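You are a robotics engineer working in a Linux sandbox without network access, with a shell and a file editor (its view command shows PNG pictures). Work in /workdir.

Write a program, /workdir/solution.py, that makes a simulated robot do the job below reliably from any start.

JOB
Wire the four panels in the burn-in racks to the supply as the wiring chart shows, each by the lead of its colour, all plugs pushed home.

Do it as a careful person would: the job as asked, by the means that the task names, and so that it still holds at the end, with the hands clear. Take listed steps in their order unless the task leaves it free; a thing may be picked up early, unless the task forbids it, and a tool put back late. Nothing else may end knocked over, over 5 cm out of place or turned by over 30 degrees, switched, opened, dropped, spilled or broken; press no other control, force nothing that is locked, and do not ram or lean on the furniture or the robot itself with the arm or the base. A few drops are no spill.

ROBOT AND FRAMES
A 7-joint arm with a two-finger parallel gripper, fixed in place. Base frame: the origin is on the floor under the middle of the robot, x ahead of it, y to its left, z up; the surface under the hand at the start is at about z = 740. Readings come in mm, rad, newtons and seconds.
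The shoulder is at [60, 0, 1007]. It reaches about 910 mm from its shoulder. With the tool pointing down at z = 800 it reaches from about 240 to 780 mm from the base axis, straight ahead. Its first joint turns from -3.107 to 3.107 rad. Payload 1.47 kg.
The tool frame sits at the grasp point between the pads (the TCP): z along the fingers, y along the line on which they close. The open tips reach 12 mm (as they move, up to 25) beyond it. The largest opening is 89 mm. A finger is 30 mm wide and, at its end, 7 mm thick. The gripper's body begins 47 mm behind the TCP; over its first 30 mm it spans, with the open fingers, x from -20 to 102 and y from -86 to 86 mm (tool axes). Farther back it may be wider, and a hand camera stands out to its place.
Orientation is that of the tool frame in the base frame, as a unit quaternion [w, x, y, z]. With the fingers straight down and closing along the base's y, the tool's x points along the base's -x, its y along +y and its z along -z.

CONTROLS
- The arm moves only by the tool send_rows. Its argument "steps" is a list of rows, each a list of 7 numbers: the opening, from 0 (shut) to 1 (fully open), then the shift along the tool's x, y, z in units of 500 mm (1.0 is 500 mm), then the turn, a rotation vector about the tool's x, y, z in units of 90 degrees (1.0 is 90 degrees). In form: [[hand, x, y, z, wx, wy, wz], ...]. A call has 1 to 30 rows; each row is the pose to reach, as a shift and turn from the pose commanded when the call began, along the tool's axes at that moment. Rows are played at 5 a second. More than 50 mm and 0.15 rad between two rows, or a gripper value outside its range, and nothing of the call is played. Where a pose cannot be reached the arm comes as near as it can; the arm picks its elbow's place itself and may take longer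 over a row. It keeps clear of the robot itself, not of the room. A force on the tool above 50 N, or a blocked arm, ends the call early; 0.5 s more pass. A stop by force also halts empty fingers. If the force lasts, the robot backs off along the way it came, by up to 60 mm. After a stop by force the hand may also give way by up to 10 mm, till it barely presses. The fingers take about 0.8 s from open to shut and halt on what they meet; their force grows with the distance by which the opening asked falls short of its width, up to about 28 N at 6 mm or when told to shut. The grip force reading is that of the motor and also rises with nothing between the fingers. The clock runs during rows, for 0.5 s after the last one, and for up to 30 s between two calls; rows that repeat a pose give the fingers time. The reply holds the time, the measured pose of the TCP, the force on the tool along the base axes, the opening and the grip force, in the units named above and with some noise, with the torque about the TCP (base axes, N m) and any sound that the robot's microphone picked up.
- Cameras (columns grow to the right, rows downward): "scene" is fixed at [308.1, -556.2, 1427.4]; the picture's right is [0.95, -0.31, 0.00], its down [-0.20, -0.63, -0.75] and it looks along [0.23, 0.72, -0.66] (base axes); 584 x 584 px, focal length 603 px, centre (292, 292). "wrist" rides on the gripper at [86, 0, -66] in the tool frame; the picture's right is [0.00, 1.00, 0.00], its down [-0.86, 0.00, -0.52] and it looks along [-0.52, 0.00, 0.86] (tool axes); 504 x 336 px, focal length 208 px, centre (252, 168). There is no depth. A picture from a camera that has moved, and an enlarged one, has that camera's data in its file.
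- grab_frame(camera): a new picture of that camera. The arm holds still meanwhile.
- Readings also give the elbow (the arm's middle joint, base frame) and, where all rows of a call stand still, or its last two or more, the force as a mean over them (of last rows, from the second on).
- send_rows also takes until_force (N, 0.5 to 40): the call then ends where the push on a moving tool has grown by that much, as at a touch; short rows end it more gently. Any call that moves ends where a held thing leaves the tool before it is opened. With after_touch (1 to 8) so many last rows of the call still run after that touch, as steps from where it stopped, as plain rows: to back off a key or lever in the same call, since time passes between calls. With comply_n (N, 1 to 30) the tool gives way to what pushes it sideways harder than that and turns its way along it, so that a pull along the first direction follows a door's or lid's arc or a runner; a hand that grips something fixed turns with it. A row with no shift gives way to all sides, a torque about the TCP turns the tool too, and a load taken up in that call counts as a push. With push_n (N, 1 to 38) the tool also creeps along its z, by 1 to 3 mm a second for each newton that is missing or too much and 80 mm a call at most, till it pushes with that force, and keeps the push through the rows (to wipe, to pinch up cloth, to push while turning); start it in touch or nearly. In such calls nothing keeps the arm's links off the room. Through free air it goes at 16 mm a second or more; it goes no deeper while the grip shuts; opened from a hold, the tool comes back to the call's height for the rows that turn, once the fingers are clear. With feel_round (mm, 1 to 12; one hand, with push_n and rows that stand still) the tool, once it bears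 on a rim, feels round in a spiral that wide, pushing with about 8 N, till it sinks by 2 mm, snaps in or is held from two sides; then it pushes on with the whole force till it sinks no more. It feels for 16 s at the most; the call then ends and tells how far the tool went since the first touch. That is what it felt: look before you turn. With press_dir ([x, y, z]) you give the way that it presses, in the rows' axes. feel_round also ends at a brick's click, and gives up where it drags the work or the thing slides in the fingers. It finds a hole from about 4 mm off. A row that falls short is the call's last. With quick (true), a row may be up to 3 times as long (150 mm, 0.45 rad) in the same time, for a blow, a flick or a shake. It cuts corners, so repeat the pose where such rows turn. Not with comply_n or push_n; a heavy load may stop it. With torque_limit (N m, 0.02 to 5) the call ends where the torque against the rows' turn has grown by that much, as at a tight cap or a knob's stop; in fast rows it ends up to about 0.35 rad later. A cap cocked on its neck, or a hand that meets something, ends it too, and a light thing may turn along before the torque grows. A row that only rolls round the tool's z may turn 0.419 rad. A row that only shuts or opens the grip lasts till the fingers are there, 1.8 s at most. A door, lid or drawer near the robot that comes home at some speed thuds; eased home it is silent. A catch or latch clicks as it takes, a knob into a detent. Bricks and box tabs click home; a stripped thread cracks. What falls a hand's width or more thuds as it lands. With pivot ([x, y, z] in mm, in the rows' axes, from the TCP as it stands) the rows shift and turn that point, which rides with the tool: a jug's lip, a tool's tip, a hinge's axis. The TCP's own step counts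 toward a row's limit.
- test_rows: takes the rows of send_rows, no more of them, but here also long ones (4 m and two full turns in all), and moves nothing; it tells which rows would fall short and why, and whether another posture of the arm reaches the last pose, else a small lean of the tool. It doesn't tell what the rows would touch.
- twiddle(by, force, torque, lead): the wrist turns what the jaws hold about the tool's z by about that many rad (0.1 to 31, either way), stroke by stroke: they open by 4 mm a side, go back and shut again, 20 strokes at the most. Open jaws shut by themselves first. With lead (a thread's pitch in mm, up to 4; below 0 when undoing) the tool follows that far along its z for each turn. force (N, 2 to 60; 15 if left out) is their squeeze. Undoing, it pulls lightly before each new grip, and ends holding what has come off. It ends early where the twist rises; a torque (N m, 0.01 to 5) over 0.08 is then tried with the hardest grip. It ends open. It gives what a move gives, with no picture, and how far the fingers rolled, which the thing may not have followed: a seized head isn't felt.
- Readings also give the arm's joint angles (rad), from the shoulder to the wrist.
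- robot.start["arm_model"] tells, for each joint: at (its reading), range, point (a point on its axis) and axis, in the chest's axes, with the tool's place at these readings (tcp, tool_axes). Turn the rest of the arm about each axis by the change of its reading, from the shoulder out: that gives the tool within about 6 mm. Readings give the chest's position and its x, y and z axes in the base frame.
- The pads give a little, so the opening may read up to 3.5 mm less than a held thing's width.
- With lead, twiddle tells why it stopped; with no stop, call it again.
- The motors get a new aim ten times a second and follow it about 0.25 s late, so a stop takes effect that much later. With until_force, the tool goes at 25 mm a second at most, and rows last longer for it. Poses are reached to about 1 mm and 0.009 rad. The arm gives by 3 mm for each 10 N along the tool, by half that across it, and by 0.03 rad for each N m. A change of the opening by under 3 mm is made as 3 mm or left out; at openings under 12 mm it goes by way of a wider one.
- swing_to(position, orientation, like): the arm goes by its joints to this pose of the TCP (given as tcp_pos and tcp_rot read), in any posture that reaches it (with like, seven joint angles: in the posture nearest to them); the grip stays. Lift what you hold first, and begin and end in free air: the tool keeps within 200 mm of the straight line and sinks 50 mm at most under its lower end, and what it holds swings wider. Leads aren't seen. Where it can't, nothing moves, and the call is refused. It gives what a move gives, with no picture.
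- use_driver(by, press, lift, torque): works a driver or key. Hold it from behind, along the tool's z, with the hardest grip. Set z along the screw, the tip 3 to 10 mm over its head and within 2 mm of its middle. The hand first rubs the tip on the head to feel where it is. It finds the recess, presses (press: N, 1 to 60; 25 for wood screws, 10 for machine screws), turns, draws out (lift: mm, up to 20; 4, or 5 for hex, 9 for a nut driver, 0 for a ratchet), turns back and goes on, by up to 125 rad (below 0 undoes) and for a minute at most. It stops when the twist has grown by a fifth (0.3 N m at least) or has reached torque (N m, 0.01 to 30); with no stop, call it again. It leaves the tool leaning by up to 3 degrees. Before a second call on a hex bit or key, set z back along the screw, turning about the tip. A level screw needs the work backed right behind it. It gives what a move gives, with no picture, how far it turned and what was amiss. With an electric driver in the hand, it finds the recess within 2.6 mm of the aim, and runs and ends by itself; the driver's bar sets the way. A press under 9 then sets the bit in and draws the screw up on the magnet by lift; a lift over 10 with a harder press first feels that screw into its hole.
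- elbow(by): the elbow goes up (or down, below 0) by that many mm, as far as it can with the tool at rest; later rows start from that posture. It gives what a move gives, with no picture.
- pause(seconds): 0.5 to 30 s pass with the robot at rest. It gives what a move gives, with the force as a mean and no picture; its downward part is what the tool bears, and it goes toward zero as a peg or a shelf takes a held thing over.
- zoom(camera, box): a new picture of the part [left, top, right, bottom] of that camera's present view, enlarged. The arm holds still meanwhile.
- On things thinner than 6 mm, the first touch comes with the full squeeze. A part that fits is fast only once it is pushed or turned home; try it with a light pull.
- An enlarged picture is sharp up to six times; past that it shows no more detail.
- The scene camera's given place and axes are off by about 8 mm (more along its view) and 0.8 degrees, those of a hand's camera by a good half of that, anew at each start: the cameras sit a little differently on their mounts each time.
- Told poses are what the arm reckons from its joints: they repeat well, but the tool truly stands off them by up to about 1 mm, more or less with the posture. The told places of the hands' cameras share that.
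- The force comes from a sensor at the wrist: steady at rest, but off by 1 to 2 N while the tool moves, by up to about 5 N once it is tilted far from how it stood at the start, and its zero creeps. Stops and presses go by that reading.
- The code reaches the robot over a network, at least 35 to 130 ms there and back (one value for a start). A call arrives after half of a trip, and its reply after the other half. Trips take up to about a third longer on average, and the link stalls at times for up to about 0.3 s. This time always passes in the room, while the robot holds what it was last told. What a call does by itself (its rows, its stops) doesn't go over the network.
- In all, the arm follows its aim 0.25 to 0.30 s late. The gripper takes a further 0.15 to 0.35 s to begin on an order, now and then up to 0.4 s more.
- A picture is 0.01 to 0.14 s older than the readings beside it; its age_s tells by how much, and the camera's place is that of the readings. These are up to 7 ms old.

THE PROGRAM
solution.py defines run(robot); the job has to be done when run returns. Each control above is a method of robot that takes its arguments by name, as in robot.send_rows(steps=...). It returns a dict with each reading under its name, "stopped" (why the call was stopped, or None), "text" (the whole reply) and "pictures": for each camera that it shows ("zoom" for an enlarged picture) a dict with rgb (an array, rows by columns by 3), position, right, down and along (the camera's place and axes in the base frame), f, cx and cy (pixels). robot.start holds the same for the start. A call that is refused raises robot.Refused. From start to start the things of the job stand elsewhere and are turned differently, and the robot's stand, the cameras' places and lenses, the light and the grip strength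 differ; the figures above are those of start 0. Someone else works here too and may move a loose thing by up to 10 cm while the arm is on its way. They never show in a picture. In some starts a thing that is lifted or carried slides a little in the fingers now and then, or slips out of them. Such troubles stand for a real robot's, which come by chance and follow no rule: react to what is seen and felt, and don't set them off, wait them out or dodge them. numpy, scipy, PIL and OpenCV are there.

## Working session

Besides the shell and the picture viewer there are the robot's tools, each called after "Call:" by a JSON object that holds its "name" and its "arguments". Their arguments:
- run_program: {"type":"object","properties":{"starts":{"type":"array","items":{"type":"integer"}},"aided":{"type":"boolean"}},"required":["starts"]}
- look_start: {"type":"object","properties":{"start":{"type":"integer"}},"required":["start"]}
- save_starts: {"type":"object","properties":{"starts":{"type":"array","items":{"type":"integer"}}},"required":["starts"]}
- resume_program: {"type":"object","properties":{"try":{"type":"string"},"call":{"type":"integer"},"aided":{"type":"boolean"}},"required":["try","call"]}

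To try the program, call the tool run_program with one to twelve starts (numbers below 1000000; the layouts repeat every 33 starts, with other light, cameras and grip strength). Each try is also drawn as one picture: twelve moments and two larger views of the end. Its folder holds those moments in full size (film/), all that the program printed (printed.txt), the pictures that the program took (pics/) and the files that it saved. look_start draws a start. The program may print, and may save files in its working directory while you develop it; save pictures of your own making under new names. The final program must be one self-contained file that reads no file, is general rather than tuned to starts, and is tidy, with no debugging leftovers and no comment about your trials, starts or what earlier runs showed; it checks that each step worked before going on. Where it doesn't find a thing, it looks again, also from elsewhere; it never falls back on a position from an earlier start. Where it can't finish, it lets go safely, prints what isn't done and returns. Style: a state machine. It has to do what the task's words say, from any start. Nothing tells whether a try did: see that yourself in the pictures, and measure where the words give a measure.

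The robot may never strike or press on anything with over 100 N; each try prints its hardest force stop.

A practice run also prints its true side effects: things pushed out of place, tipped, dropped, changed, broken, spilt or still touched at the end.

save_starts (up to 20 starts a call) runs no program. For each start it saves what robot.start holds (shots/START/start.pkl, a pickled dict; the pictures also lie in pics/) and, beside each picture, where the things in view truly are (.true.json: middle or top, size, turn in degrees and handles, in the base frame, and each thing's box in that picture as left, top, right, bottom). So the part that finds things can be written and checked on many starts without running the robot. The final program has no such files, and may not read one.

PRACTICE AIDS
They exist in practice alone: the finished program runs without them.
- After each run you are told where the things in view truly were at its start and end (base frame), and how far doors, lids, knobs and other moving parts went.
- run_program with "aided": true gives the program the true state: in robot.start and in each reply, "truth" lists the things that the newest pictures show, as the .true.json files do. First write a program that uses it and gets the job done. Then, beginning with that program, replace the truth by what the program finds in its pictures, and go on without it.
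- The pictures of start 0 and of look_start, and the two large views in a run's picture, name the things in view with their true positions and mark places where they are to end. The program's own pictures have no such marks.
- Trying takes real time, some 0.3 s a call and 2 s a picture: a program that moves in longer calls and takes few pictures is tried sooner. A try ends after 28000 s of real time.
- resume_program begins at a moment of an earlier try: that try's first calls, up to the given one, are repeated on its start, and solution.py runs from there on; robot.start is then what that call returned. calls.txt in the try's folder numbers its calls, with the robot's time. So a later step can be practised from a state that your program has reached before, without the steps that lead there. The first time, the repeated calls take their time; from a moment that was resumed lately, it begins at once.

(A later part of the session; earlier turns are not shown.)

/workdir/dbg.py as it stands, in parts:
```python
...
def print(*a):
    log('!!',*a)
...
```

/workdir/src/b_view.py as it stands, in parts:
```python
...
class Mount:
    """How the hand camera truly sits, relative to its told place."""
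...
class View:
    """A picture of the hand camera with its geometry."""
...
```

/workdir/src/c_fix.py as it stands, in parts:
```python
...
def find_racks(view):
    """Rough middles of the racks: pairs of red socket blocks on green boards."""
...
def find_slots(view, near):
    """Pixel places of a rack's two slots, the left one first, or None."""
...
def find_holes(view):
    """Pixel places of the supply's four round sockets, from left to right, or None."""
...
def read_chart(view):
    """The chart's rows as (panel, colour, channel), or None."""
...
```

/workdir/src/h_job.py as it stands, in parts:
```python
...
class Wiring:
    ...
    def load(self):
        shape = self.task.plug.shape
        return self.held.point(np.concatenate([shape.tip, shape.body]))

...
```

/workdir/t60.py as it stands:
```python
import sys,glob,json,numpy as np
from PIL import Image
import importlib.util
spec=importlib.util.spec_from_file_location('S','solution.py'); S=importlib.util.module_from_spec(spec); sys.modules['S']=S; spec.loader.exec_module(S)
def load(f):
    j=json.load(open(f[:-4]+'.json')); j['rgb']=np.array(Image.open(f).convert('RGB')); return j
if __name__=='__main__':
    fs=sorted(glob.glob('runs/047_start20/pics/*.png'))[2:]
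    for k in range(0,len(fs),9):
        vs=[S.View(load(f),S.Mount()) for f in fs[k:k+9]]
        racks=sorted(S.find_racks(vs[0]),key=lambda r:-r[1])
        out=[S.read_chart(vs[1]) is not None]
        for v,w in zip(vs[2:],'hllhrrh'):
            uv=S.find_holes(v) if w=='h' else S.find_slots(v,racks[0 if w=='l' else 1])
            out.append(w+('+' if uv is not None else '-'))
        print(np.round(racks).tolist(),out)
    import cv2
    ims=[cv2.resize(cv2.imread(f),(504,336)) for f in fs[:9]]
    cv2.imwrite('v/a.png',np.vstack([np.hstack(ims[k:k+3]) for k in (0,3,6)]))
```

View /workdir/runs/054_start29/film.png

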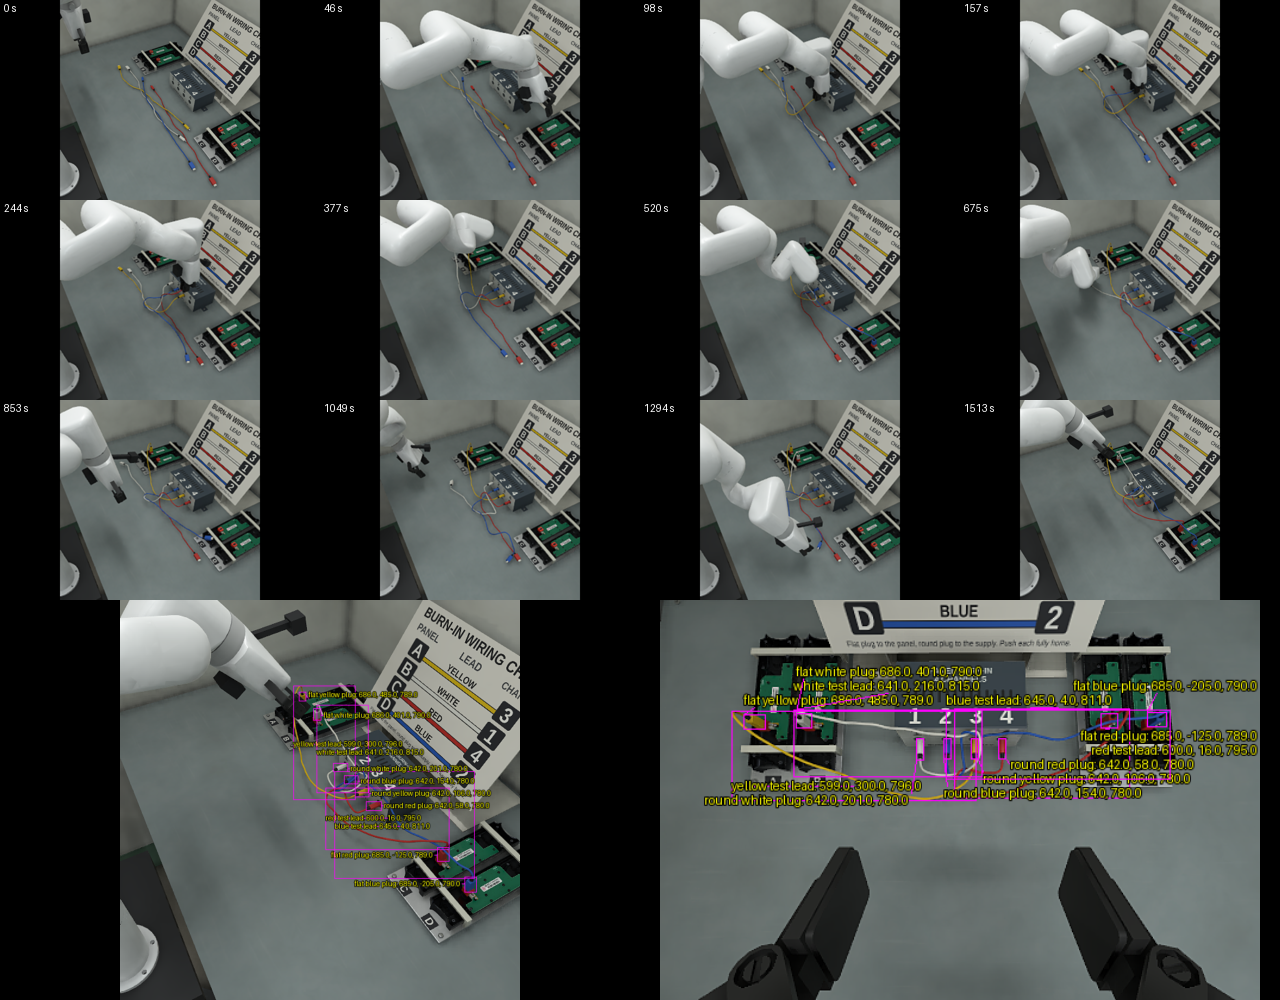

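View /workdir/runs/054_start31/film.png

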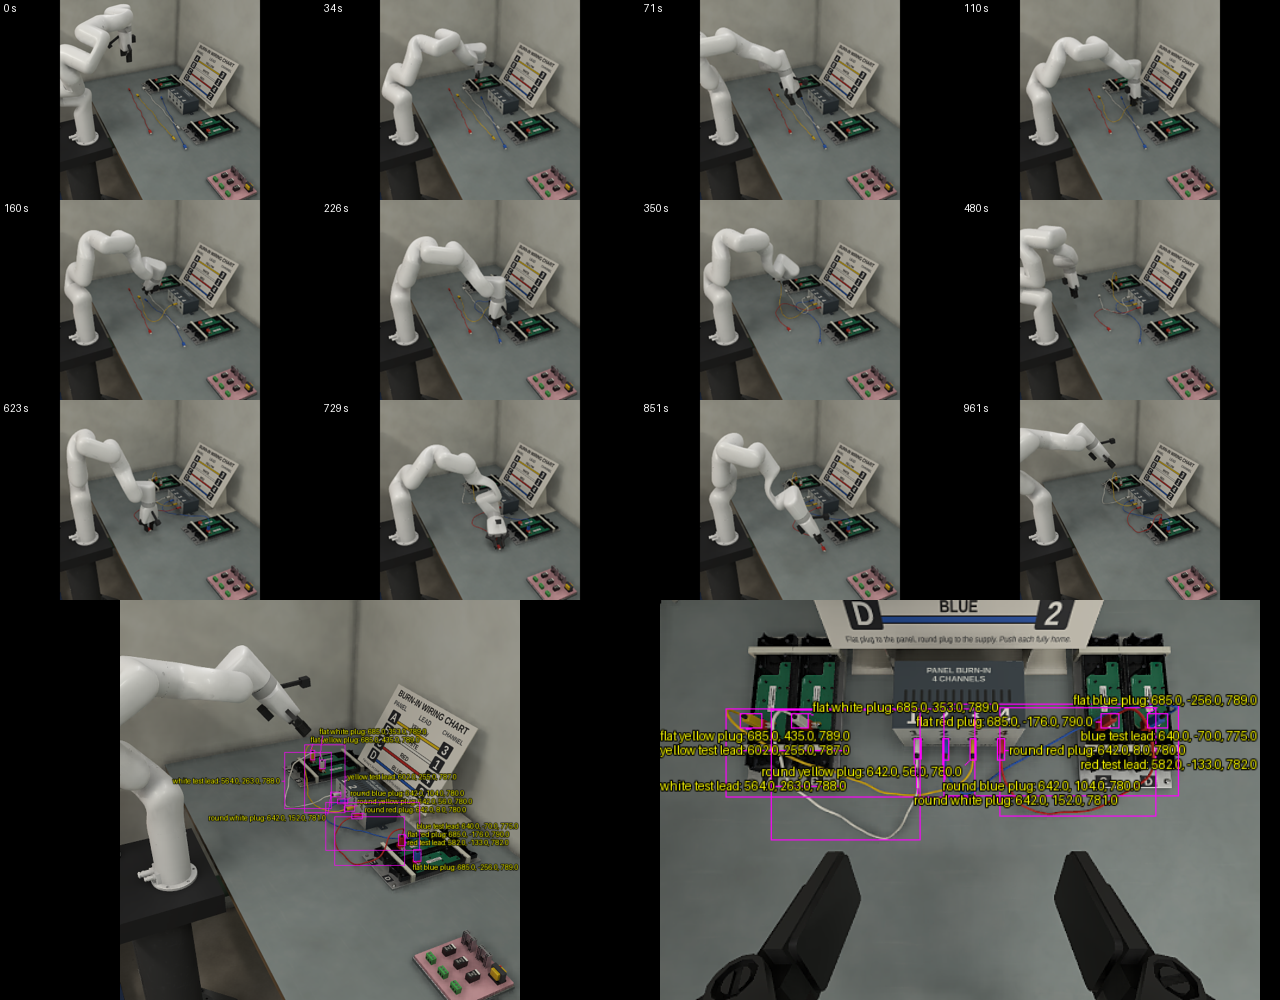

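Call:
{"name": "run_program", "arguments": {"starts": [7001,7004,7007,7010,7013,7016,7019,7022,7025,7028]}}

```text
start 7001: the program ran to its end; ended at 573 s after 436 calls; force stops 0; side effects: none; picture: runs/055_start7001/film.png
truly, at the start (base frame, mm): red test lead middle [560.0, 0.0, 742.0]; flat red plug middle [601.0, -254.0, 746.0], turned -89.0 degrees; round red plug middle [496.0, 252.0, 746.0], turned 11.0 degrees; yellow test lead middle [506.0, 132.0, 742.0]; flat yellow plug middle [467.0, 389.0, 746.0], turned -116.0 degrees; round yellow plug middle [551.0, -125.0, 746.0], turned 6.0 degrees; blue test lead middle [583.0, 19.0, 744.0]; flat blue plug middle [485.0, -215.0, 746.0], turned 151.0 degrees; round blue plug middle [625.0, 266.0, 746.0], turned 6.0 degrees; white test lead middle [584.0, 189.0, 742.0]; flat white plug middle [558.0, 448.0, 746.0], turned -96.0 degrees; round white plug middle [611.0, -71.0, 746.0], turned 8.0 degrees
truly, at the end (base frame, mm): red test lead middle [650.0, 35.0, 803.0]; flat red plug middle [735.0, -124.0, 789.0], turned 90.0 degrees; round red plug middle [692.0, 58.0, 780.0], turned -88.0 degrees; yellow test lead middle [654.0, 287.0, 805.0]; flat yellow plug middle [735.0, 485.0, 789.0], turned 89.0 degrees; round yellow plug middle [692.0, 106.0, 780.0], turned 102.0 degrees; blue test lead middle [655.0, -13.0, 802.0]; flat blue plug middle [735.0, -207.0, 789.0], turned 89.0 degrees; round blue plug middle [692.0, 154.0, 780.0], turned 87.0 degrees; white test lead middle [633.0, 258.0, 797.0]; flat white plug middle [735.0, 403.0, 789.0], turned 91.0 degrees; round white plug middle [692.0, 202.0, 780.0], turned 101.0 degrees
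chart: A yellow 3, B white 1, C red 4, D blue 2

start 7004: the program ran to its end; ended at 1151 s after 808 calls; force stops 0; side effects: none; picture: runs/055_start7004/film.png
truly, at the start (base frame, mm): red test lead middle [461.0, 91.0, 742.0]; flat red plug middle [478.0, -169.0, 746.0], turned -102.0 degrees; round red plug middle [443.0, 353.0, 746.0], turned 6.0 degrees; yellow test lead middle [555.0, 288.0, 743.0]; flat yellow plug middle [497.0, 541.0, 746.0], turned -76.0 degrees; round yellow plug middle [614.0, 33.0, 746.0], turned 13.0 degrees; blue test lead middle [563.0, 44.0, 743.0]; flat blue plug middle [542.0, -216.0, 746.0], turned -116.0 degrees; round blue plug middle [585.0, 305.0, 746.0], turned -1.0 degrees; white test lead middle [559.0, 172.0, 743.0]; flat white plug middle [565.0, 431.0, 746.0], turned -122.0 degrees; round white plug middle [563.0, -89.0, 746.0], turned -14.0 degrees
truly, at the end (base frame, mm): red test lead middle [614.0, -78.0, 782.0]; flat red plug middle [685.0, -125.0, 789.0], turned 90.0 degrees; round red plug middle [642.0, 58.0, 780.0], turned -87.0 degrees; yellow test lead middle [619.0, 305.0, 787.0]; flat yellow plug middle [685.0, 485.0, 789.0], turned -90.0 degrees; round yellow plug middle [642.0, 106.0, 780.0], turned 90.0 degrees; blue test lead middle [644.0, -26.0, 770.0]; flat blue plug middle [685.0, -206.0, 789.0], turned 90.0 degrees; round blue plug middle [642.0, 154.0, 780.0], turned 67.0 degrees; white test lead middle [610.0, 285.0, 778.0]; flat white plug middle [686.0, 403.0, 790.0], turned 90.0 degrees; round white plug middle [642.0, 202.0, 780.0], turned -91.0 degrees
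chart: A yellow 3, B white 1, C red 4, D blue 2
insert: the plug did not snap in
insert: the plug did not snap in

start 7007: the program ran to its end; ended at 624 s after 466 calls; force stops 0; side effects: none; picture: runs/055_start7007/film.png
truly, at the start (base frame, mm): red test lead middle [418.0, 145.0, 742.0]; flat red plug middle [376.0, -113.0, 746.0], turned -116.0 degrees; round red plug middle [460.0, 403.0, 746.0], turned -7.0 degrees; yellow test lead middle [461.0, 219.0, 742.0]; flat yellow plug middle [487.0, 479.0, 746.0], turned -148.0 degrees; round yellow plug middle [435.0, -42.0, 746.0], turned -4.0 degrees; blue test lead middle [504.0, 91.0, 742.0]; flat blue plug middle [490.0, -169.0, 746.0], turned -129.0 degrees; round blue plug middle [519.0, 353.0, 746.0], turned -2.0 degrees; white test lead middle [587.0, 225.0, 742.0]; flat white plug middle [531.0, 479.0, 746.0], turned -106.0 degrees; round white plug middle [644.0, -32.0, 746.0], turned 14.0 degrees
truly, at the end (base frame, mm): red test lead middle [569.0, -69.0, 785.0]; flat red plug middle [685.0, -125.0, 789.0], turned 89.0 degrees; round red plug middle [642.0, 58.0, 780.0], turned -85.0 degrees; yellow test lead middle [605.0, 303.0, 792.0]; flat yellow plug middle [685.0, 485.0, 789.0], turned 90.0 degrees; round yellow plug middle [642.0, 106.0, 780.0], turned 92.0 degrees; blue test lead middle [614.0, -16.0, 787.0]; flat blue plug middle [685.0, -207.0, 789.0], turned 90.0 degrees; round blue plug middle [642.0, 154.0, 780.0], turned -87.0 degrees; white test lead middle [595.0, 247.0, 787.0]; flat white plug middle [685.0, 403.0, 789.0], turned -89.0 degrees; round white plug middle [642.0, 202.0, 780.0], turned 88.0 degrees
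chart: A yellow 3, B white 1, C red 4, D blue 2

start 7010: the program ran to its end; ended at 704 s after 541 calls; force stops 0; side effects: none; picture: runs/055_start7010/film.png
truly, at the start (base frame, mm): red test lead middle [549.0, 11.0, 744.0]; flat red plug middle [537.0, -247.0, 746.0], turned -90.0 degrees; round red plug middle [587.0, 265.0, 746.0], turned 168.0 degrees; yellow test lead middle [573.0, 269.0, 743.0]; flat yellow plug middle [533.0, 526.0, 746.0], turned -149.0 degrees; round yellow plug middle [594.0, 13.0, 746.0], turned -14.0 degrees; blue test lead middle [511.0, 56.0, 742.0]; flat blue plug middle [495.0, -204.0, 746.0], turned -128.0 degrees; round blue plug middle [526.0, 318.0, 746.0], turned -2.0 degrees; white test lead middle [537.0, 159.0, 742.0]; flat white plug middle [533.0, 420.0, 746.0], turned -96.0 degrees; round white plug middle [542.0, -103.0, 746.0], turned 4.0 degrees
truly, at the end (base frame, mm): red test lead middle [608.0, 29.0, 788.0]; flat red plug middle [685.0, -125.0, 789.0], turned 90.0 degrees; round red plug middle [642.0, 58.0, 780.0], turned -94.0 degrees; yellow test lead middle [603.0, 291.0, 796.0]; flat yellow plug middle [685.0, 485.0, 789.0], turned 91.0 degrees; round yellow plug middle [642.0, 106.0, 780.0], turned 93.0 degrees; blue test lead middle [605.0, -21.0, 787.0]; flat blue plug middle [685.0, -207.0, 789.0], turned 90.0 degrees; round blue plug middle [642.0, 154.0, 780.0], turned -90.0 degrees; white test lead middle [587.0, 256.0, 785.0]; flat white plug middle [685.0, 403.0, 789.0], turned -89.0 degrees; round white plug middle [642.0, 202.0, 780.0], turned 86.0 degrees
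survey: the chart or some sockets could not be made out
survey: the chart or some sockets could not be made out
chart: A yellow 3, B white 1, C red 4, D blue 2

start 7013: the program ran to its end; ended at 894 s after 689 calls; force stops 0; side effects: none; picture: runs/055_start7013/film.png
truly, at the start (base frame, mm): red test lead middle [418.0, 75.0, 742.0]; flat red plug middle [423.0, -186.0, 746.0], turned -105.0 degrees; round red plug middle [413.0, 337.0, 746.0], turned 3.0 degrees; yellow test lead middle [546.0, 254.0, 743.0]; flat yellow plug middle [507.0, 512.0, 746.0], turned -160.0 degrees; round yellow plug middle [583.0, -5.0, 746.0], turned 7.0 degrees; blue test lead middle [578.0, 34.0, 742.0]; flat blue plug middle [522.0, -220.0, 746.0], turned -114.0 degrees; round blue plug middle [635.0, 290.0, 746.0], turned -11.0 degrees; white test lead middle [554.0, 140.0, 743.0]; flat white plug middle [561.0, 398.0, 746.0], turned -178.0 degrees; round white plug middle [550.0, -122.0, 746.0], turned -18.0 degrees
truly, at the end (base frame, mm): red test lead middle [570.0, -72.0, 785.0]; flat red plug middle [685.0, -125.0, 789.0], turned 90.0 degrees; round red plug middle [642.0, 58.0, 780.0], turned -87.0 degrees; yellow test lead middle [601.0, 304.0, 787.0]; flat yellow plug middle [685.0, 485.0, 789.0], turned 91.0 degrees; round yellow plug middle [642.0, 106.0, 780.0], turned 92.0 degrees; blue test lead middle [598.0, -36.0, 782.0]; flat blue plug middle [685.0, -207.0, 789.0], turned 90.0 degrees; round blue plug middle [642.0, 154.0, 780.0], turned -83.0 degrees; white test lead middle [574.0, 330.0, 789.0]; flat white plug middle [685.0, 403.0, 789.0], turned 90.0 degrees; round white plug middle [642.0, 202.0, 780.0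], turned -127.0 degrees
chart: A yellow 3, B white 1, C red 4, D blue 2
tow: there is no good place to draw the plug to
tow: there is no good place to draw the plug to
tow: there is no good place to draw the plug to

start 7016: the program ran to its end; ended at 770 s after 567 calls; force stops 0; side effects: none; picture: runs/055_start7016/film.png
truly, at the start (base frame, mm): red test lead middle [435.0, 20.0, 742.0]; flat red plug middle [413.0, -240.0, 746.0], turned -108.0 degrees; round red plug middle [456.0, 281.0, 746.0], turned -2.0 degrees; yellow test lead middle [477.0, 219.0, 743.0]; flat yellow plug middle [477.0, 478.0, 746.0], turned -104.0 degrees; round yellow plug middle [489.0, -40.0, 746.0], turned 14.0 degrees; blue test lead middle [553.0, -56.0, 742.0]; flat blue plug middle [536.0, -316.0, 746.0], turned -109.0 degrees; round blue plug middle [570.0, 206.0, 746.0], turned -2.0 degrees; white test lead middle [510.0, 108.0, 743.0]; flat white plug middle [457.0, 362.0, 746.0], turned -70.0 degrees; round white plug middle [565.0, -148.0, 747.0], turned -20.0 degrees
truly, at the end (base frame, mm): red test lead middle [626.0, -114.0, 805.0]; flat red plug middle [685.0, -175.0, 789.0], turned -90.0 degrees; round red plug middle [642.0, 8.0, 780.0], turned -108.0 degrees; yellow test lead middle [628.0, 252.0, 796.0]; flat yellow plug middle [685.0, 435.0, 789.0], turned 91.0 degrees; round yellow plug middle [642.0, 56.0, 780.0], turned 99.0 degrees; blue test lead middle [644.0, -33.0, 807.0]; flat blue plug middle [685.0, -254.0, 790.0], turned -90.0 degrees; round blue plug middle [642.0, 104.0, 780.0], turned -80.0 degrees; white test lead middle [644.0, 186.0, 811.0]; flat white plug middle [685.0, 351.0, 790.0], turned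 90.0 degrees; round white plug middle [642.0, 151.0, 780.0], turned 92.0 degrees
chart: A yellow 3, B white 1, C red 4, D blue 2

start 7019: the program ran to its end; ended at 599 s after 459 calls; force stops 0; side effects: none; picture: runs/055_start7019/film.png
truly, at the start (base frame, mm): red test lead middle [484.0, -4.0, 742.0]; flat red plug middle [491.0, -264.0, 746.0], turned -105.0 degrees; round red plug middle [477.0, 258.0, 746.0], turned 3.0 degrees; yellow test lead middle [447.0, 142.0, 742.0]; flat yellow plug middle [463.0, 402.0, 746.0], turned -146.0 degrees; round yellow plug middle [431.0, -120.0, 746.0], turned -2.0 degrees; blue test lead middle [529.0, 56.0, 742.0]; flat blue plug middle [542.0, -205.0, 746.0], turned -123.0 degrees; round blue plug middle [516.0, 318.0, 746.0], turned 4.0 degrees; white test lead middle [553.0, 236.0, 742.0]; flat white plug middle [526.0, 495.0, 746.0], turned -112.0 degrees; round white plug middle [581.0, -25.0, 746.0], turned 8.0 degrees
truly, at the end (base frame, mm): red test lead middle [582.0, 5.0, 795.0]; flat red plug middle [685.0, -125.0, 789.0], turned 90.0 degrees; round red plug middle [642.0, 58.0, 780.0], turned -91.0 degrees; yellow test lead middle [609.0, 284.0, 798.0]; flat yellow plug middle [685.0, 485.0, 789.0], turned 91.0 degrees; round yellow plug middle [642.0, 106.0, 780.0], turned 96.0 degrees; blue test lead middle [614.0, -18.0, 790.0]; flat blue plug middle [685.0, -207.0, 789.0], turned 90.0 degrees; round blue plug middle [642.0, 154.0, 780.0], turned -87.0 degrees; white test lead middle [599.0, 244.0, 790.0]; flat white plug middle [685.0, 403.0, 789.0], turned 91.0 degrees; round white plug middle [642.0, 202.0, 780.0], turned 88.0 degrees
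chart: A yellow 3, B white 1, C red 4, D blue 2

start 7022: the program ran to its end; ended at 626 s after 459 calls; force stops 0; side effects: none; picture: runs/055_start7022/film.png
truly, at the start (base frame, mm): red test lead middle [482.0, -24.0, 742.0]; flat red plug middle [542.0, -278.0, 746.0], turned -129.0 degrees; round red plug middle [423.0, 231.0, 746.0], turned 15.0 degrees; yellow test lead middle [488.0, 247.0, 742.0]; flat yellow plug middle [480.0, 508.0, 746.0], turned -140.0 degrees; round yellow plug middle [497.0, -15.0, 746.0], turned 3.0 degrees; blue test lead middle [533.0, 64.0, 742.0]; flat blue plug middle [534.0, -197.0, 746.0], turned -80.0 degrees; round blue plug middle [531.0, 326.0, 746.0], turned 2.0 degrees; white test lead middle [556.0, 200.0, 742.0]; flat white plug middle [555.0, 460.0, 746.0], turned -118.0 degrees; round white plug middle [557.0, -63.0, 746.0], turned 2.0 degrees
truly, at the end (base frame, mm): red test lead middle [565.0, -64.0, 802.0]; flat red plug middle [685.0, -125.0, 789.0], turned 90.0 degrees; round red plug middle [642.0, 58.0, 780.0], turned -91.0 degrees; yellow test lead middle [606.0, 301.0, 788.0]; flat yellow plug middle [685.0, 485.0, 789.0], turned 91.0 degrees; round yellow plug middle [642.0, 106.0, 780.0], turned 92.0 degrees; blue test lead middle [601.0, -10.0, 789.0]; flat blue plug middle [684.0, -206.0, 790.0], turned 89.0 degrees; round blue plug middle [642.0, 154.0, 780.0], turned -83.0 degrees; white test lead middle [598.0, 256.0, 783.0]; flat white plug middle [685.0, 403.0, 789.0], turned 90.0 degrees; round white plug middle [642.0, 202.0, 780.0], turned 92.0 degrees
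chart: A yellow 3, B white 1, C red 4, D blue 2

start 7025: the program ran to its end; ended at 1148 s after 832 calls; force stops 0; side effects: none; picture: runs/055_start7025/film.png
truly, at the start (base frame, mm): red test lead middle [548.0, -13.0, 742.0]; flat red plug middle [531.0, -273.0, 746.0], turned -93.0 degrees; round red plug middle [566.0, 248.0, 746.0], turned 4.0 degrees; yellow test lead middle [517.0, 220.0, 744.0]; flat yellow plug middle [481.0, 470.0, 746.0], turned -47.0 degrees; round yellow plug middle [582.0, -32.0, 746.0], turned 10.0 degrees; blue test lead middle [509.0, 72.0, 744.0]; flat blue plug middle [500.0, -187.0, 746.0], turned -88.0 degrees; round blue plug middle [551.0, 328.0, 746.0], turned -75.0 degrees; white test lead middle [513.0, 186.0, 743.0]; flat white plug middle [520.0, 444.0, 746.0], turned -90.0 degrees; round white plug middle [534.0, -71.0, 746.0], turned -170.0 degrees
truly, at the end (base frame, mm): red test lead middle [600.0, 12.0, 794.0]; flat red plug middle [685.0, -125.0, 789.0], turned 90.0 degrees; round red plug middle [642.0, 58.0, 780.0], turned 113.0 degrees; yellow test lead middle [597.0, 296.0, 797.0]; flat yellow plug middle [685.0, 485.0, 789.0], turned 91.0 degrees; round yellow plug middle [642.0, 106.0, 780.0], turned 95.0 degrees; blue test lead middle [650.0, -4.0, 802.0]; flat blue plug middle [685.0, -205.0, 790.0], turned 92.0 degrees; round blue plug middle [642.0, 154.0, 780.0], turned 38.0 degrees; white test lead middle [642.0, 212.0, 809.0]; flat white plug middle [684.0, 399.0, 791.0], turned -90.0 degrees; round white plug middle [642.0, 202.0, 780.0], turned -88.0 degrees
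chart: A yellow 3, B white 1, C red 4, D blue 2
inspect: the white lead to panel B is not home
inspect: the blue lead to panel D is not home

start 7028: the program ran to its end; ended at 963 s after 726 calls; force stops 0; side effects: none; picture: runs/055_start7028/film.png
truly, at the start (base frame, mm): red test lead middle [429.0, 7.0, 742.0]; flat red plug middle [452.0, -252.0, 746.0], turned -101.0 degrees; round red plug middle [404.0, 269.0, 746.0], turned 7.0 degrees; yellow test lead middle [589.0, 195.0, 742.0]; flat yellow plug middle [545.0, 452.0, 746.0], turned 110.0 degrees; round yellow plug middle [632.0, -64.0, 746.0], turned 11.0 degrees; blue test lead middle [511.0, -43.0, 742.0]; flat blue plug middle [504.0, -304.0, 746.0], turned -133.0 degrees; round blue plug middle [519.0, 219.0, 746.0], turned 0.0 degrees; white test lead middle [541.0, 32.0, 747.0]; flat white plug middle [536.0, 292.0, 747.0], turned 1.0 degrees; round white plug middle [587.0, -223.0, 754.0], turned -157.0 degrees
truly, at the end (base frame, mm): red test lead middle [598.0, -28.0, 820.0]; flat red plug middle [685.0, -175.0, 789.0], turned 89.0 degrees; round red plug middle [642.0, 8.0, 780.0], turned -85.0 degrees; yellow test lead middle [602.0, 245.0, 793.0]; flat yellow plug middle [685.0, 435.0, 789.0], turned 90.0 degrees; round yellow plug middle [642.0, 56.0, 779.0], turned -100.0 degrees; blue test lead middle [601.0, -64.0, 805.0]; flat blue plug middle [685.0, -257.0, 789.0], turned 89.0 degrees; round blue plug middle [642.0, 104.0, 780.0], turned -89.0 degrees; white test lead middle [609.0, 204.0, 799.0]; flat white plug middle [685.0, 353.0, 789.0], turned -90.0 degrees; round white plug middle [642.0, 152.0, 780.0], turned 91.0 degrees
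survey: the chart or some sockets could not be made out
chart: A yellow 3, B white 1, C red 4, D blue 2
tow: no free piece of the lead is in sight
```

```bash
cd /workdir && cp solution.py old/solution_final_055.py && for r in $(ls -d runs/0[1-3]*_start* | sed 's/_start.*//' | uniq); do d=$(ls -d ${r}_start* | head -1); echo -n "$r: "; [ -f $d/log.txt ] && grep -E "^#[0-9]+ (locate|search)" $d/log.txt | awk '{print $3 substr($NF,1,1)}' | awk '!s[$0]++' | tr '\n' ' '; echo; done; ls runs/055_start7025/pics | grep png | sort -n | tail -30 | tr '\n' ' '; ls runs/055_start7025/ runs/055_start7025/film
```

```text
runs/010: 
runs/011: 
runs/012: 
runs/013: 
runs/014: 
runs/015: 
runs/016: yellow3 white1 red4 blue2 yellowA blueD whiteB redC 
runs/017: yellow3 white1 red4 
runs/018: yellow3 white1 red4 blue2 yellowA blueD redC whiteB 
runs/019: yellow3 white1 red4 blue2 yellowA blueD whiteB redC 
runs/020: blueD yellowA redC whiteB 
runs/021: yellowA blueD redC whiteB 
runs/022: yellow3 white1 red4 blue2 yellowA whiteB blueD 
runs/023: 
runs/024: 
runs/025: 
runs/026: 
runs/027: yellow3 white1 red4 blue2 yellowA whiteB blueD redC 
runs/028: yellowA whiteB blueD redC yellow3 blue2 white1 red4 
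runs/029: yellow3 blue2 white1 red4 yellowA whiteB blueD redC 
runs/030: yellow3 blue2 white1 red4 yellowA blueD 
runs/031: yellow3 blue2 white1 red4 yellowA whiteB blueD redC 
runs/032: yellow3 blue2 white1 red4 yellowA whiteB blueD redC 
runs/034: 
runs/035: 
runs/036: 
runs/037: yellow3 blue2 white1 red4 yellowA whiteB blueD redC 
runs/038: yellow3 blue2 white1 red4 yellowA whiteB blueD redC 
runs/039: yellow3 blue2 white1 red4 yellowA whiteB blueD redC 
688_zoom.png 708_zoom.png 709_zoom.png 713_zoom.png 716_zoom.png 717_wrist.png 725_zoom.png 731_zoom.png 739_zoom.png 741_zoom.png 764_zoom.png 767_zoom.png 768_wrist.png 778_zoom.png 783_zoom.png 800_zoom.png 804_zoom.png 805_wrist.png 815_zoom.png 820_zoom.png 827_zoom.png 829_zoom.png 860_zoom.png 863_zoom.png 866_zoom.png 869_zoom.png 873_zoom.png 876_zoom.png 880_zoom.png 887_zoom.png runs/055_start7025/:
calls.txt
film
film.png
pics
printed.txt
solution.py

runs/055_start7025/film:
00_0s.png
01_38s.png
02_83s.png
03_125s.png
04_176s.png
05_280s.png
06_390s.png
07_596s.png
08_708s.png
09_829s.png
10_1023s.png
11_1148s.png
```

```bash
cd /workdir && python3 - <<'E'
import cv2,numpy as np
ims=[]
for r in ['055_start7025','055_start7016','054_start29','054_start30','055_start7019','055_start7007']:
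    f=cv2.imread(f'runs/{r}/film.png'); im=cv2.resize(f[640:880,700:1220],(700,323),interpolation=cv2.INTER_CUBIC); ims.append(im)
import glob
ims=[]
for r in ['055_start7025','055_start7016','054_start29','054_start30','055_start7019','055_start7007']:
    p=sorted(glob.glob(f'runs/{r}/film/*.png'))[-1]; f=cv2.imread(p); print(p,f.shape)
E
```

```text
runs/055_start7025/film/11_1148s.png (400, 640, 3)
runs/055_start7016/film/11_770s.png (400, 640, 3)
runs/054_start29/film/11_1513s.png (400, 640, 3)
runs/054_start30/film/11_635s.png (400, 640, 3)
runs/055_start7019/film/11_599s.png (400, 640, 3)
runs/055_start7007/film/11_624s.png (400, 640, 3)
```

```bash
cd /workdir && cat > t77.py <<'E'
import cv2,numpy as np,glob,sys,json
# end scene picture cropped round the supply, next to the first overview
ims=[]
for r in sys.argv[1:]:
    fs=sorted(glob.glob(f'runs/{r}/pics/*.png'),key=lambda p:int(p.split('/')[-1].split('_')[0]))
    f=cv2.imread(sorted(glob.glob(f'runs/{r}/film/*.png'))[-1])
    g=cv2.imread(f'runs/{r}/film.png')[600:1000,660:1260]
    a=cv2.imread(fs[2]); 
    j=json.load(open(f'runs/{r}/pics/000_scene.json')); d=np.array([640,120,780])-j['position']; u=j['cx']+j['f']*(d@j['right'])/(d@j['along']); v=j['cy']+j['f']*(d@j['down'])/(d@j['along'])
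    k=400/584; u=120+u*k; v=v*k
    c=f[max(int(v-65),0):int(v+65),int(u-85):int(u+75)]; c=cv2.resize(c,(410,333),interpolation=cv2.INTER_LANCZOS4)
    a=cv2.resize(a[60:290,60:420],(290,185)); a=np.vstack([a,np.zeros((148,290,3),np.uint8)]); cv2.putText(a,r,(4,220),0,0.6,(0,255,255))
    ims.append(np.hstack([a,c]))
cv2.imwrite('v/a.png',np.vstack([np.hstack(ims[k:k+2]) for k in range(0,len(ims),2)]))
E
python3 t77.py 055_start7025 055_start7016 054_start29 054_start30 055_start7019 055_start7007
```

```text
(no output)
```

View /workdir/v/a.png

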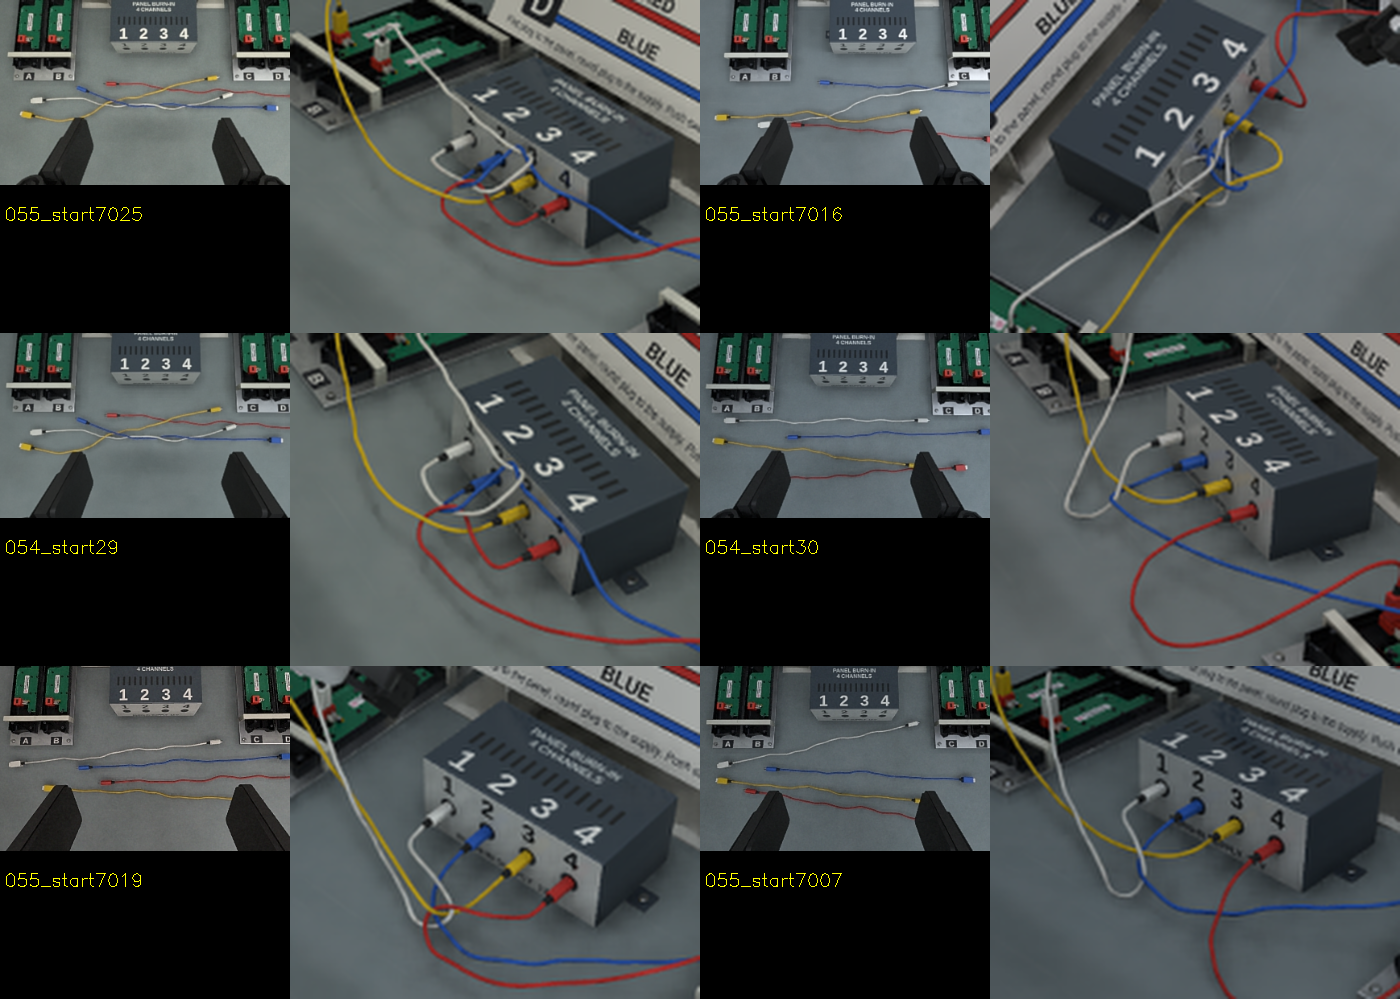

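```bash
cd /workdir && cat > t78.py <<'E'
from t60 import *
import cv2
for r,n in (('055_start7010',3),('055_start7028',2)):
    fs=sorted(glob.glob(f'runs/{r}/pics/*.png'),key=lambda p:int(p.split('/')[-1].split('_')[0]))[2:]
    for k in range(0,9*n,9):
        vs=[S.View(load(f),S.Mount()) for f in fs[k:k+9]]
        racks=sorted(S.find_racks(vs[0]),key=lambda r:-r[1])
        out=[S.read_chart(vs[1]) is not None]
        for v,w in zip(vs[2:],'hllhrrh'):
            uv=S.find_holes(v) if w=='h' else S.find_slots(v,racks[0 if w=='l' else 1])
            out.append(w+('+' if uv is not None else '-'))
        print(r,np.round(racks).tolist(),out,[f.split('/')[-1][:3] for f in fs[k:k+9]])
E
python3 t78.py
```

```text
055_start7010 [[688.0, 441.0, 770.0], [690.0, -165.0, 770.0]] [False, 'h+', 'l+', 'l+', 'h+', 'r+', 'r+', 'h+'] ['006', '011', '014', '024', '031', '036', '040', '048', '052']
055_start7010 [[689.0, 442.0, 770.0], [690.0, -166.0, 770.0]] [False, 'h+', 'l+', 'l+', 'h+', 'r+', 'r+', 'h+'] ['058', '063', '069', '077', '084', '089', '093', '100', '105']
055_start7010 [[688.0, 441.0, 770.0], [689.0, -165.0, 770.0]] [True, 'h+', 'l+', 'l+', 'h+', 'r+', 'r+', 'h+'] ['110', '114', '119', '126', '133', '137', '141', '148', '152']
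055_start7028 [[678.0, 394.0, 770.0], [680.0, -231.0, 770.0]] [True, 'h+', 'l+', 'l-', 'h+', 'r+', 'r-', 'h+'] ['006', '009', '016', '026', '033', '038', '042', '049', '054']
055_start7028 [[678.0, 393.0, 770.0], [680.0, -232.0, 770.0]] [True, 'h+', 'l+', 'l+', 'h+', 'r+', 'r+', 'h+'] ['060', '065', '071', '079', '086', '091', '094', '102', '106']
```

```bash
cd /workdir && cmp solution.py old/solution_final_055.py && echo same && wc -l solution.py && cat t78.py && sed -n 1,400p src/c_fix.py
```

```text
same
1740 solution.py
from t60 import *
import cv2
for r,n in (('055_start7010',3),('055_start7028',2)):
    fs=sorted(glob.glob(f'runs/{r}/pics/*.png'),key=lambda p:int(p.split('/')[-1].split('_')[0]))[2:]
    for k in range(0,9*n,9):
        vs=[S.View(load(f),S.Mount()) for f in fs[k:k+9]]
        racks=sorted(S.find_racks(vs[0]),key=lambda r:-r[1])
        out=[S.read_chart(vs[1]) is not None]
        for v,w in zip(vs[2:],'hllhrrh'):
            uv=S.find_holes(v) if w=='h' else S.find_slots(v,racks[0 if w=='l' else 1])
            out.append(w+('+' if uv is not None else '-'))
        print(r,np.round(racks).tolist(),out,[f.split('/')[-1][:3] for f in fs[k:k+9]])
# ---------------------------------------------------------------- fixtures

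SLOT_HEIGHT, SLOT_PITCH, BLOCK_WIDTH = 35.5, 82.0, 17.0
HOLE_HEIGHT, HOLE_PITCH = 40.0, 48.0
GLYPHS = {
    "A": "..##.. ..##.. .####. .#..#. .####. ###### #....#",
    "B": "#####. ##..## ##..## #####. ##..## ##..## #####.",
    "C": ".####. ##..## ##.... ##.... ##.... ##..## .####.",
    "D": "####.. ##.### ##..## ##..## ##..## ##.### ####..",
    "1": ".###.. ####.. ..##.. ..##.. ..##.. ..##.. ######",
    "2": ".####. ##..## ....## ...##. .###.. ##.... ######",
    "3": ".####. ##..## ....## ..###. ....## ##..## .####.",
    "4": "...##. ..###. .####. .#.##. ##.##. ###### ...##.",
}


def find_racks(view):
    """Rough middles of the racks: pairs of red socket blocks on green boards."""
    boards = tone(view.rgb, "green") > 0.5
    blocks = [view.on_level(middle_of(blob), TABLE + SLOT_HEIGHT - 5)
              for blob in blobs(grown(tone(view.rgb, "red") > 0.5, 1), 16)
              if (grown(blob, 6) & boards).sum() > 0.15 * blob.sum()]
    return [(a + b) / 2 for a, b in itertools.combinations(blocks, 2)
            if abs(np.linalg.norm(a - b) - SLOT_PITCH) < 12 and abs(a[0] - b[0]) < 40]


def find_slots(view, near):
    """Pixel places of a rack's two slots, the left one first, or None."""
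    redness = view.rgb[..., 0] - view.rgb[..., 1:].mean(axis=2)
    red = grown(tone(view.rgb, "red") > 0.5, 2) & (redness > 0.45 * ndimage.grey_closing(redness, size=(13, 13)))
    found = []
    for blob in blobs(ndimage.binary_fill_holes(red) & ~red, 20):
        inner = grown(blob, 2)
        rim = np.median(redness[grown(inner, 1) & ~inner])
        uv = middle_of(ramp(redness / max(rim, 1.0), 0.8, 0.2) * inner)
        outline = view.on_level(np.argwhere(blob)[:, ::-1], TABLE + SLOT_HEIGHT)[:, :2]
        short, long = sorted(cv2.minAreaRect(outline.astype(np.float32))[1])
        place = view.on_level(uv, TABLE + SLOT_HEIGHT)
        if 2 < short < 9.5 and 8 < long < 16 and np.linalg.norm(place - near) < 110:
            found.append((place, uv))
    found.sort(key=lambda item: -item[0][1])
    for a, b in itertools.combinations(found, 2):
        if abs(np.linalg.norm(a[0] - b[0]) - SLOT_PITCH) < 7:
            return np.array([a[1], b[1]])
    return None


def block_offset(view, block):
    """How far along the pose's y a slot's red block is seen from there; 0 where it is partly hidden."""
    sides = np.arange(-16, 16.1, 0.2)
    redness = view.rgb[..., 0] - view.rgb[..., 1:].max(axis=2)
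    profile = sample(redness, view.project(block.point(grid([-1.5, 0, 1.5], sides, [6]).reshape(3, -1, 3)))).max(axis=0)
    red = sides[profile > 0.4 * np.percentile(profile, 75)]
    return (red[0] + red[-1]) / 2 if len(red) and abs(red[-1] - red[0] - BLOCK_WIDTH) < 1 else 0.0


def find_holes(view):
    """Pixel places of the supply's four round sockets, from left to right, or None."""
    bright = view.rgb.mean(axis=2)
    share = bright / (ndimage.grey_closing(bright, size=(45, 45)) + 1)
    found = []
    for blob in blobs(ndimage.binary_fill_holes(share < 0.65), 60):
        outline = max(cv2.findContours(blob.astype(np.uint8), cv2.RETR_EXTERNAL, cv2.CHAIN_APPROX_NONE)[0], key=len)
        if len(outline) < 12 or blob.sum() > 2500:
            continue
        wide, high = cv2.fitEllipse(outline)[1]
        if abs(np.pi * (wide + 1) * (high + 1) / 4 / blob.sum() - 1) < 0.07:
            core = ndimage.binary_erosion(blob, iterations=2)
            uv = middle_of(np.maximum(ramp(share, 0.85, 0.45) * grown(blob, 2), core))
            found.append((view.on_level(uv, TABLE + HOLE_HEIGHT), uv))
    found.sort(key=lambda item: -item[0][1])
    for four in itertools.combinations(found[:20], 4):
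        steps = np.diff([place for place, _ in four], axis=0)
        if np.abs(steps - steps.mean(axis=0)).max() < 2.5 and abs(np.linalg.norm(steps[1]) - HOLE_PITCH) < 6:
            return np.array([uv for _, uv in four])
    return None


def triangulate(mount, sightings, heights):
    """Fit the camera's mount and the sockets' places to all sightings: (view, socket numbers, pixels)."""
    places = np.zeros((len(heights), 3))
    for view, numbers, uv in sightings:
        places[numbers] = view.on_level(uv, TABLE + heights[numbers[0]])

    def misses(x):
        mount.set(x[:6])
        points = x[6:].reshape(-1, 3)
        seen = [(view.project(points[numbers]) - uv).ravel() / view.pixels_per_mm(points[numbers[0]])
                for view, numbers, uv in sightings]
        level = (points[:, 2] - TABLE - heights) / 2
        gaps = np.linalg.norm(points[[0, 2, 4]] - points[[1, 3, 7]], axis=1)
        spacing = gaps - [SLOT_PITCH, SLOT_PITCH, 3 * HOLE_PITCH]
        return np.concatenate(seen + [x[:3] / 25, x[3:6] / 3, level, spacing])

    fit = least_squares(misses, np.r_[np.zeros(6), places.ravel()], loss="soft_l1", f_scale=0.5)
    return fit.x[6:].reshape(-1, 3), float(np.sqrt(np.mean(misses(fit.x) ** 2)))


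def glyph_scores(patch, names):
    """How well the bright sign in the middle of a patch matches each of these glyphs."""
    patch = cv2.normalize(patch, None, 0, 255, cv2.NORM_MINMAX).astype(np.uint8)
    mask = cv2.threshold(patch, 0, 1, cv2.THRESH_BINARY + cv2.THRESH_OTSU)[1]
    inside = [blob for blob in blobs(mask, 0.015 * mask.size) if blob.sum() == blob[1:-1, 1:-1].sum()]
    if not inside:
        return np.zeros(len(names))
    sign = max(inside, key=np.sum)
    sign = sign[ndimage.find_objects(sign.astype(int))[0]].astype(np.float32)
    sign = cv2.resize(sign, (6, 7), interpolation=cv2.INTER_AREA).ravel()
    shapes = [[cell == "#" for cell in GLYPHS[name].replace(" ", "")] for name in names]
    return np.nan_to_num([np.corrcoef(sign, shape)[0, 1] for shape in shapes])


def label_scores(view, centre, right, up, names, dark=False):
    """Glyph scores of a label that spans centre +- right and +- up."""
    across, down = np.meshgrid(np.linspace(-1, 1, 72), np.linspace(-1, 1, 72))
    points = centre + across[..., None] * right - down[..., None] * up
    if not view.sees(centre, 8):
        return np.zeros(len(names))
    return glyph_scores(sample(view.rgb, view.project(points)).mean(axis=2) * (-1 if dark else 1), names)


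def assign(scores, names):
    """Give each of four signs its own name; None where the signs leave a doubt."""
    scores = np.asarray(scores)
    rows, columns = linear_sum_assignment(-scores)
    best = scores[rows, columns]
    return [names[k] for k in columns] if np.sort(best)[1] > 0.55 else None


def read_chart(view):
    """The chart's rows as (panel, colour, channel), or None."""
    value = view.rgb.max(axis=2)
    dark = value < 0.5 * np.percentile(value, 85)
    solid = ndimage.binary_opening(ndimage.binary_fill_holes(dark), np.ones((19, 19)))
    tiles = []
    for blob in blobs(solid, 400):
        wide, high = cv2.boundingRect(blob.astype(np.uint8))[2:]
        surround = grown(blob, 6) & ~grown(blob, 3)
        if 0.7 < wide / high < 1.7 and 0.7 * wide * high < blob.sum() < 4500 and dark[surround].mean() < 0.25:
            slant = np.polyfit(*np.nonzero(blob), 1)[0]
            square = np.stack(np.meshgrid(*[np.linspace(-0.5, 0.5, 72)] * 2), axis=-1)
            patch = sample(np.where(blob, value, np.percentile(value[blob], 20)).astype(np.float32),
                           middle_of(blob) + square @ [[blob.sum() / high, 0], [slant * high, high]])
            if glyph_scores(patch, GLYPHS).max() > 0.55:
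                tiles.append((middle_of(blob), patch))
    if len(tiles) != 8:
        return None
    tiles.sort(key=lambda tile: tile[0][0])
    left, right = (sorted(side, key=lambda tile: tile[0][1]) for side in (tiles[:4], tiles[4:]))
    panels = assign([glyph_scores(patch, "ABCD") for _, patch in left], "ABCD")
    channels = assign([glyph_scores(patch, "1234") for _, patch in right], "1234")
    bars = np.array([np.linspace(a[0], b[0], 30)[6:-6] for a, b in zip(left, right)])
    bands = bars[:, None] + grid([0], np.linspace(-0.35, 0.35, 15))[:, None] * np.linalg.norm(left[1][0] - left[0][0])
    tones = np.array([sample(tone(view.rgb, name), bands).mean(axis=2).max(axis=1) for name in COLOURS[:3]]).T
    colours = assign(np.c_[tones, 1 - tones.max(axis=1)], COLOURS)
    return list(zip(panels, colours, channels)) if panels and colours and channels else None
```

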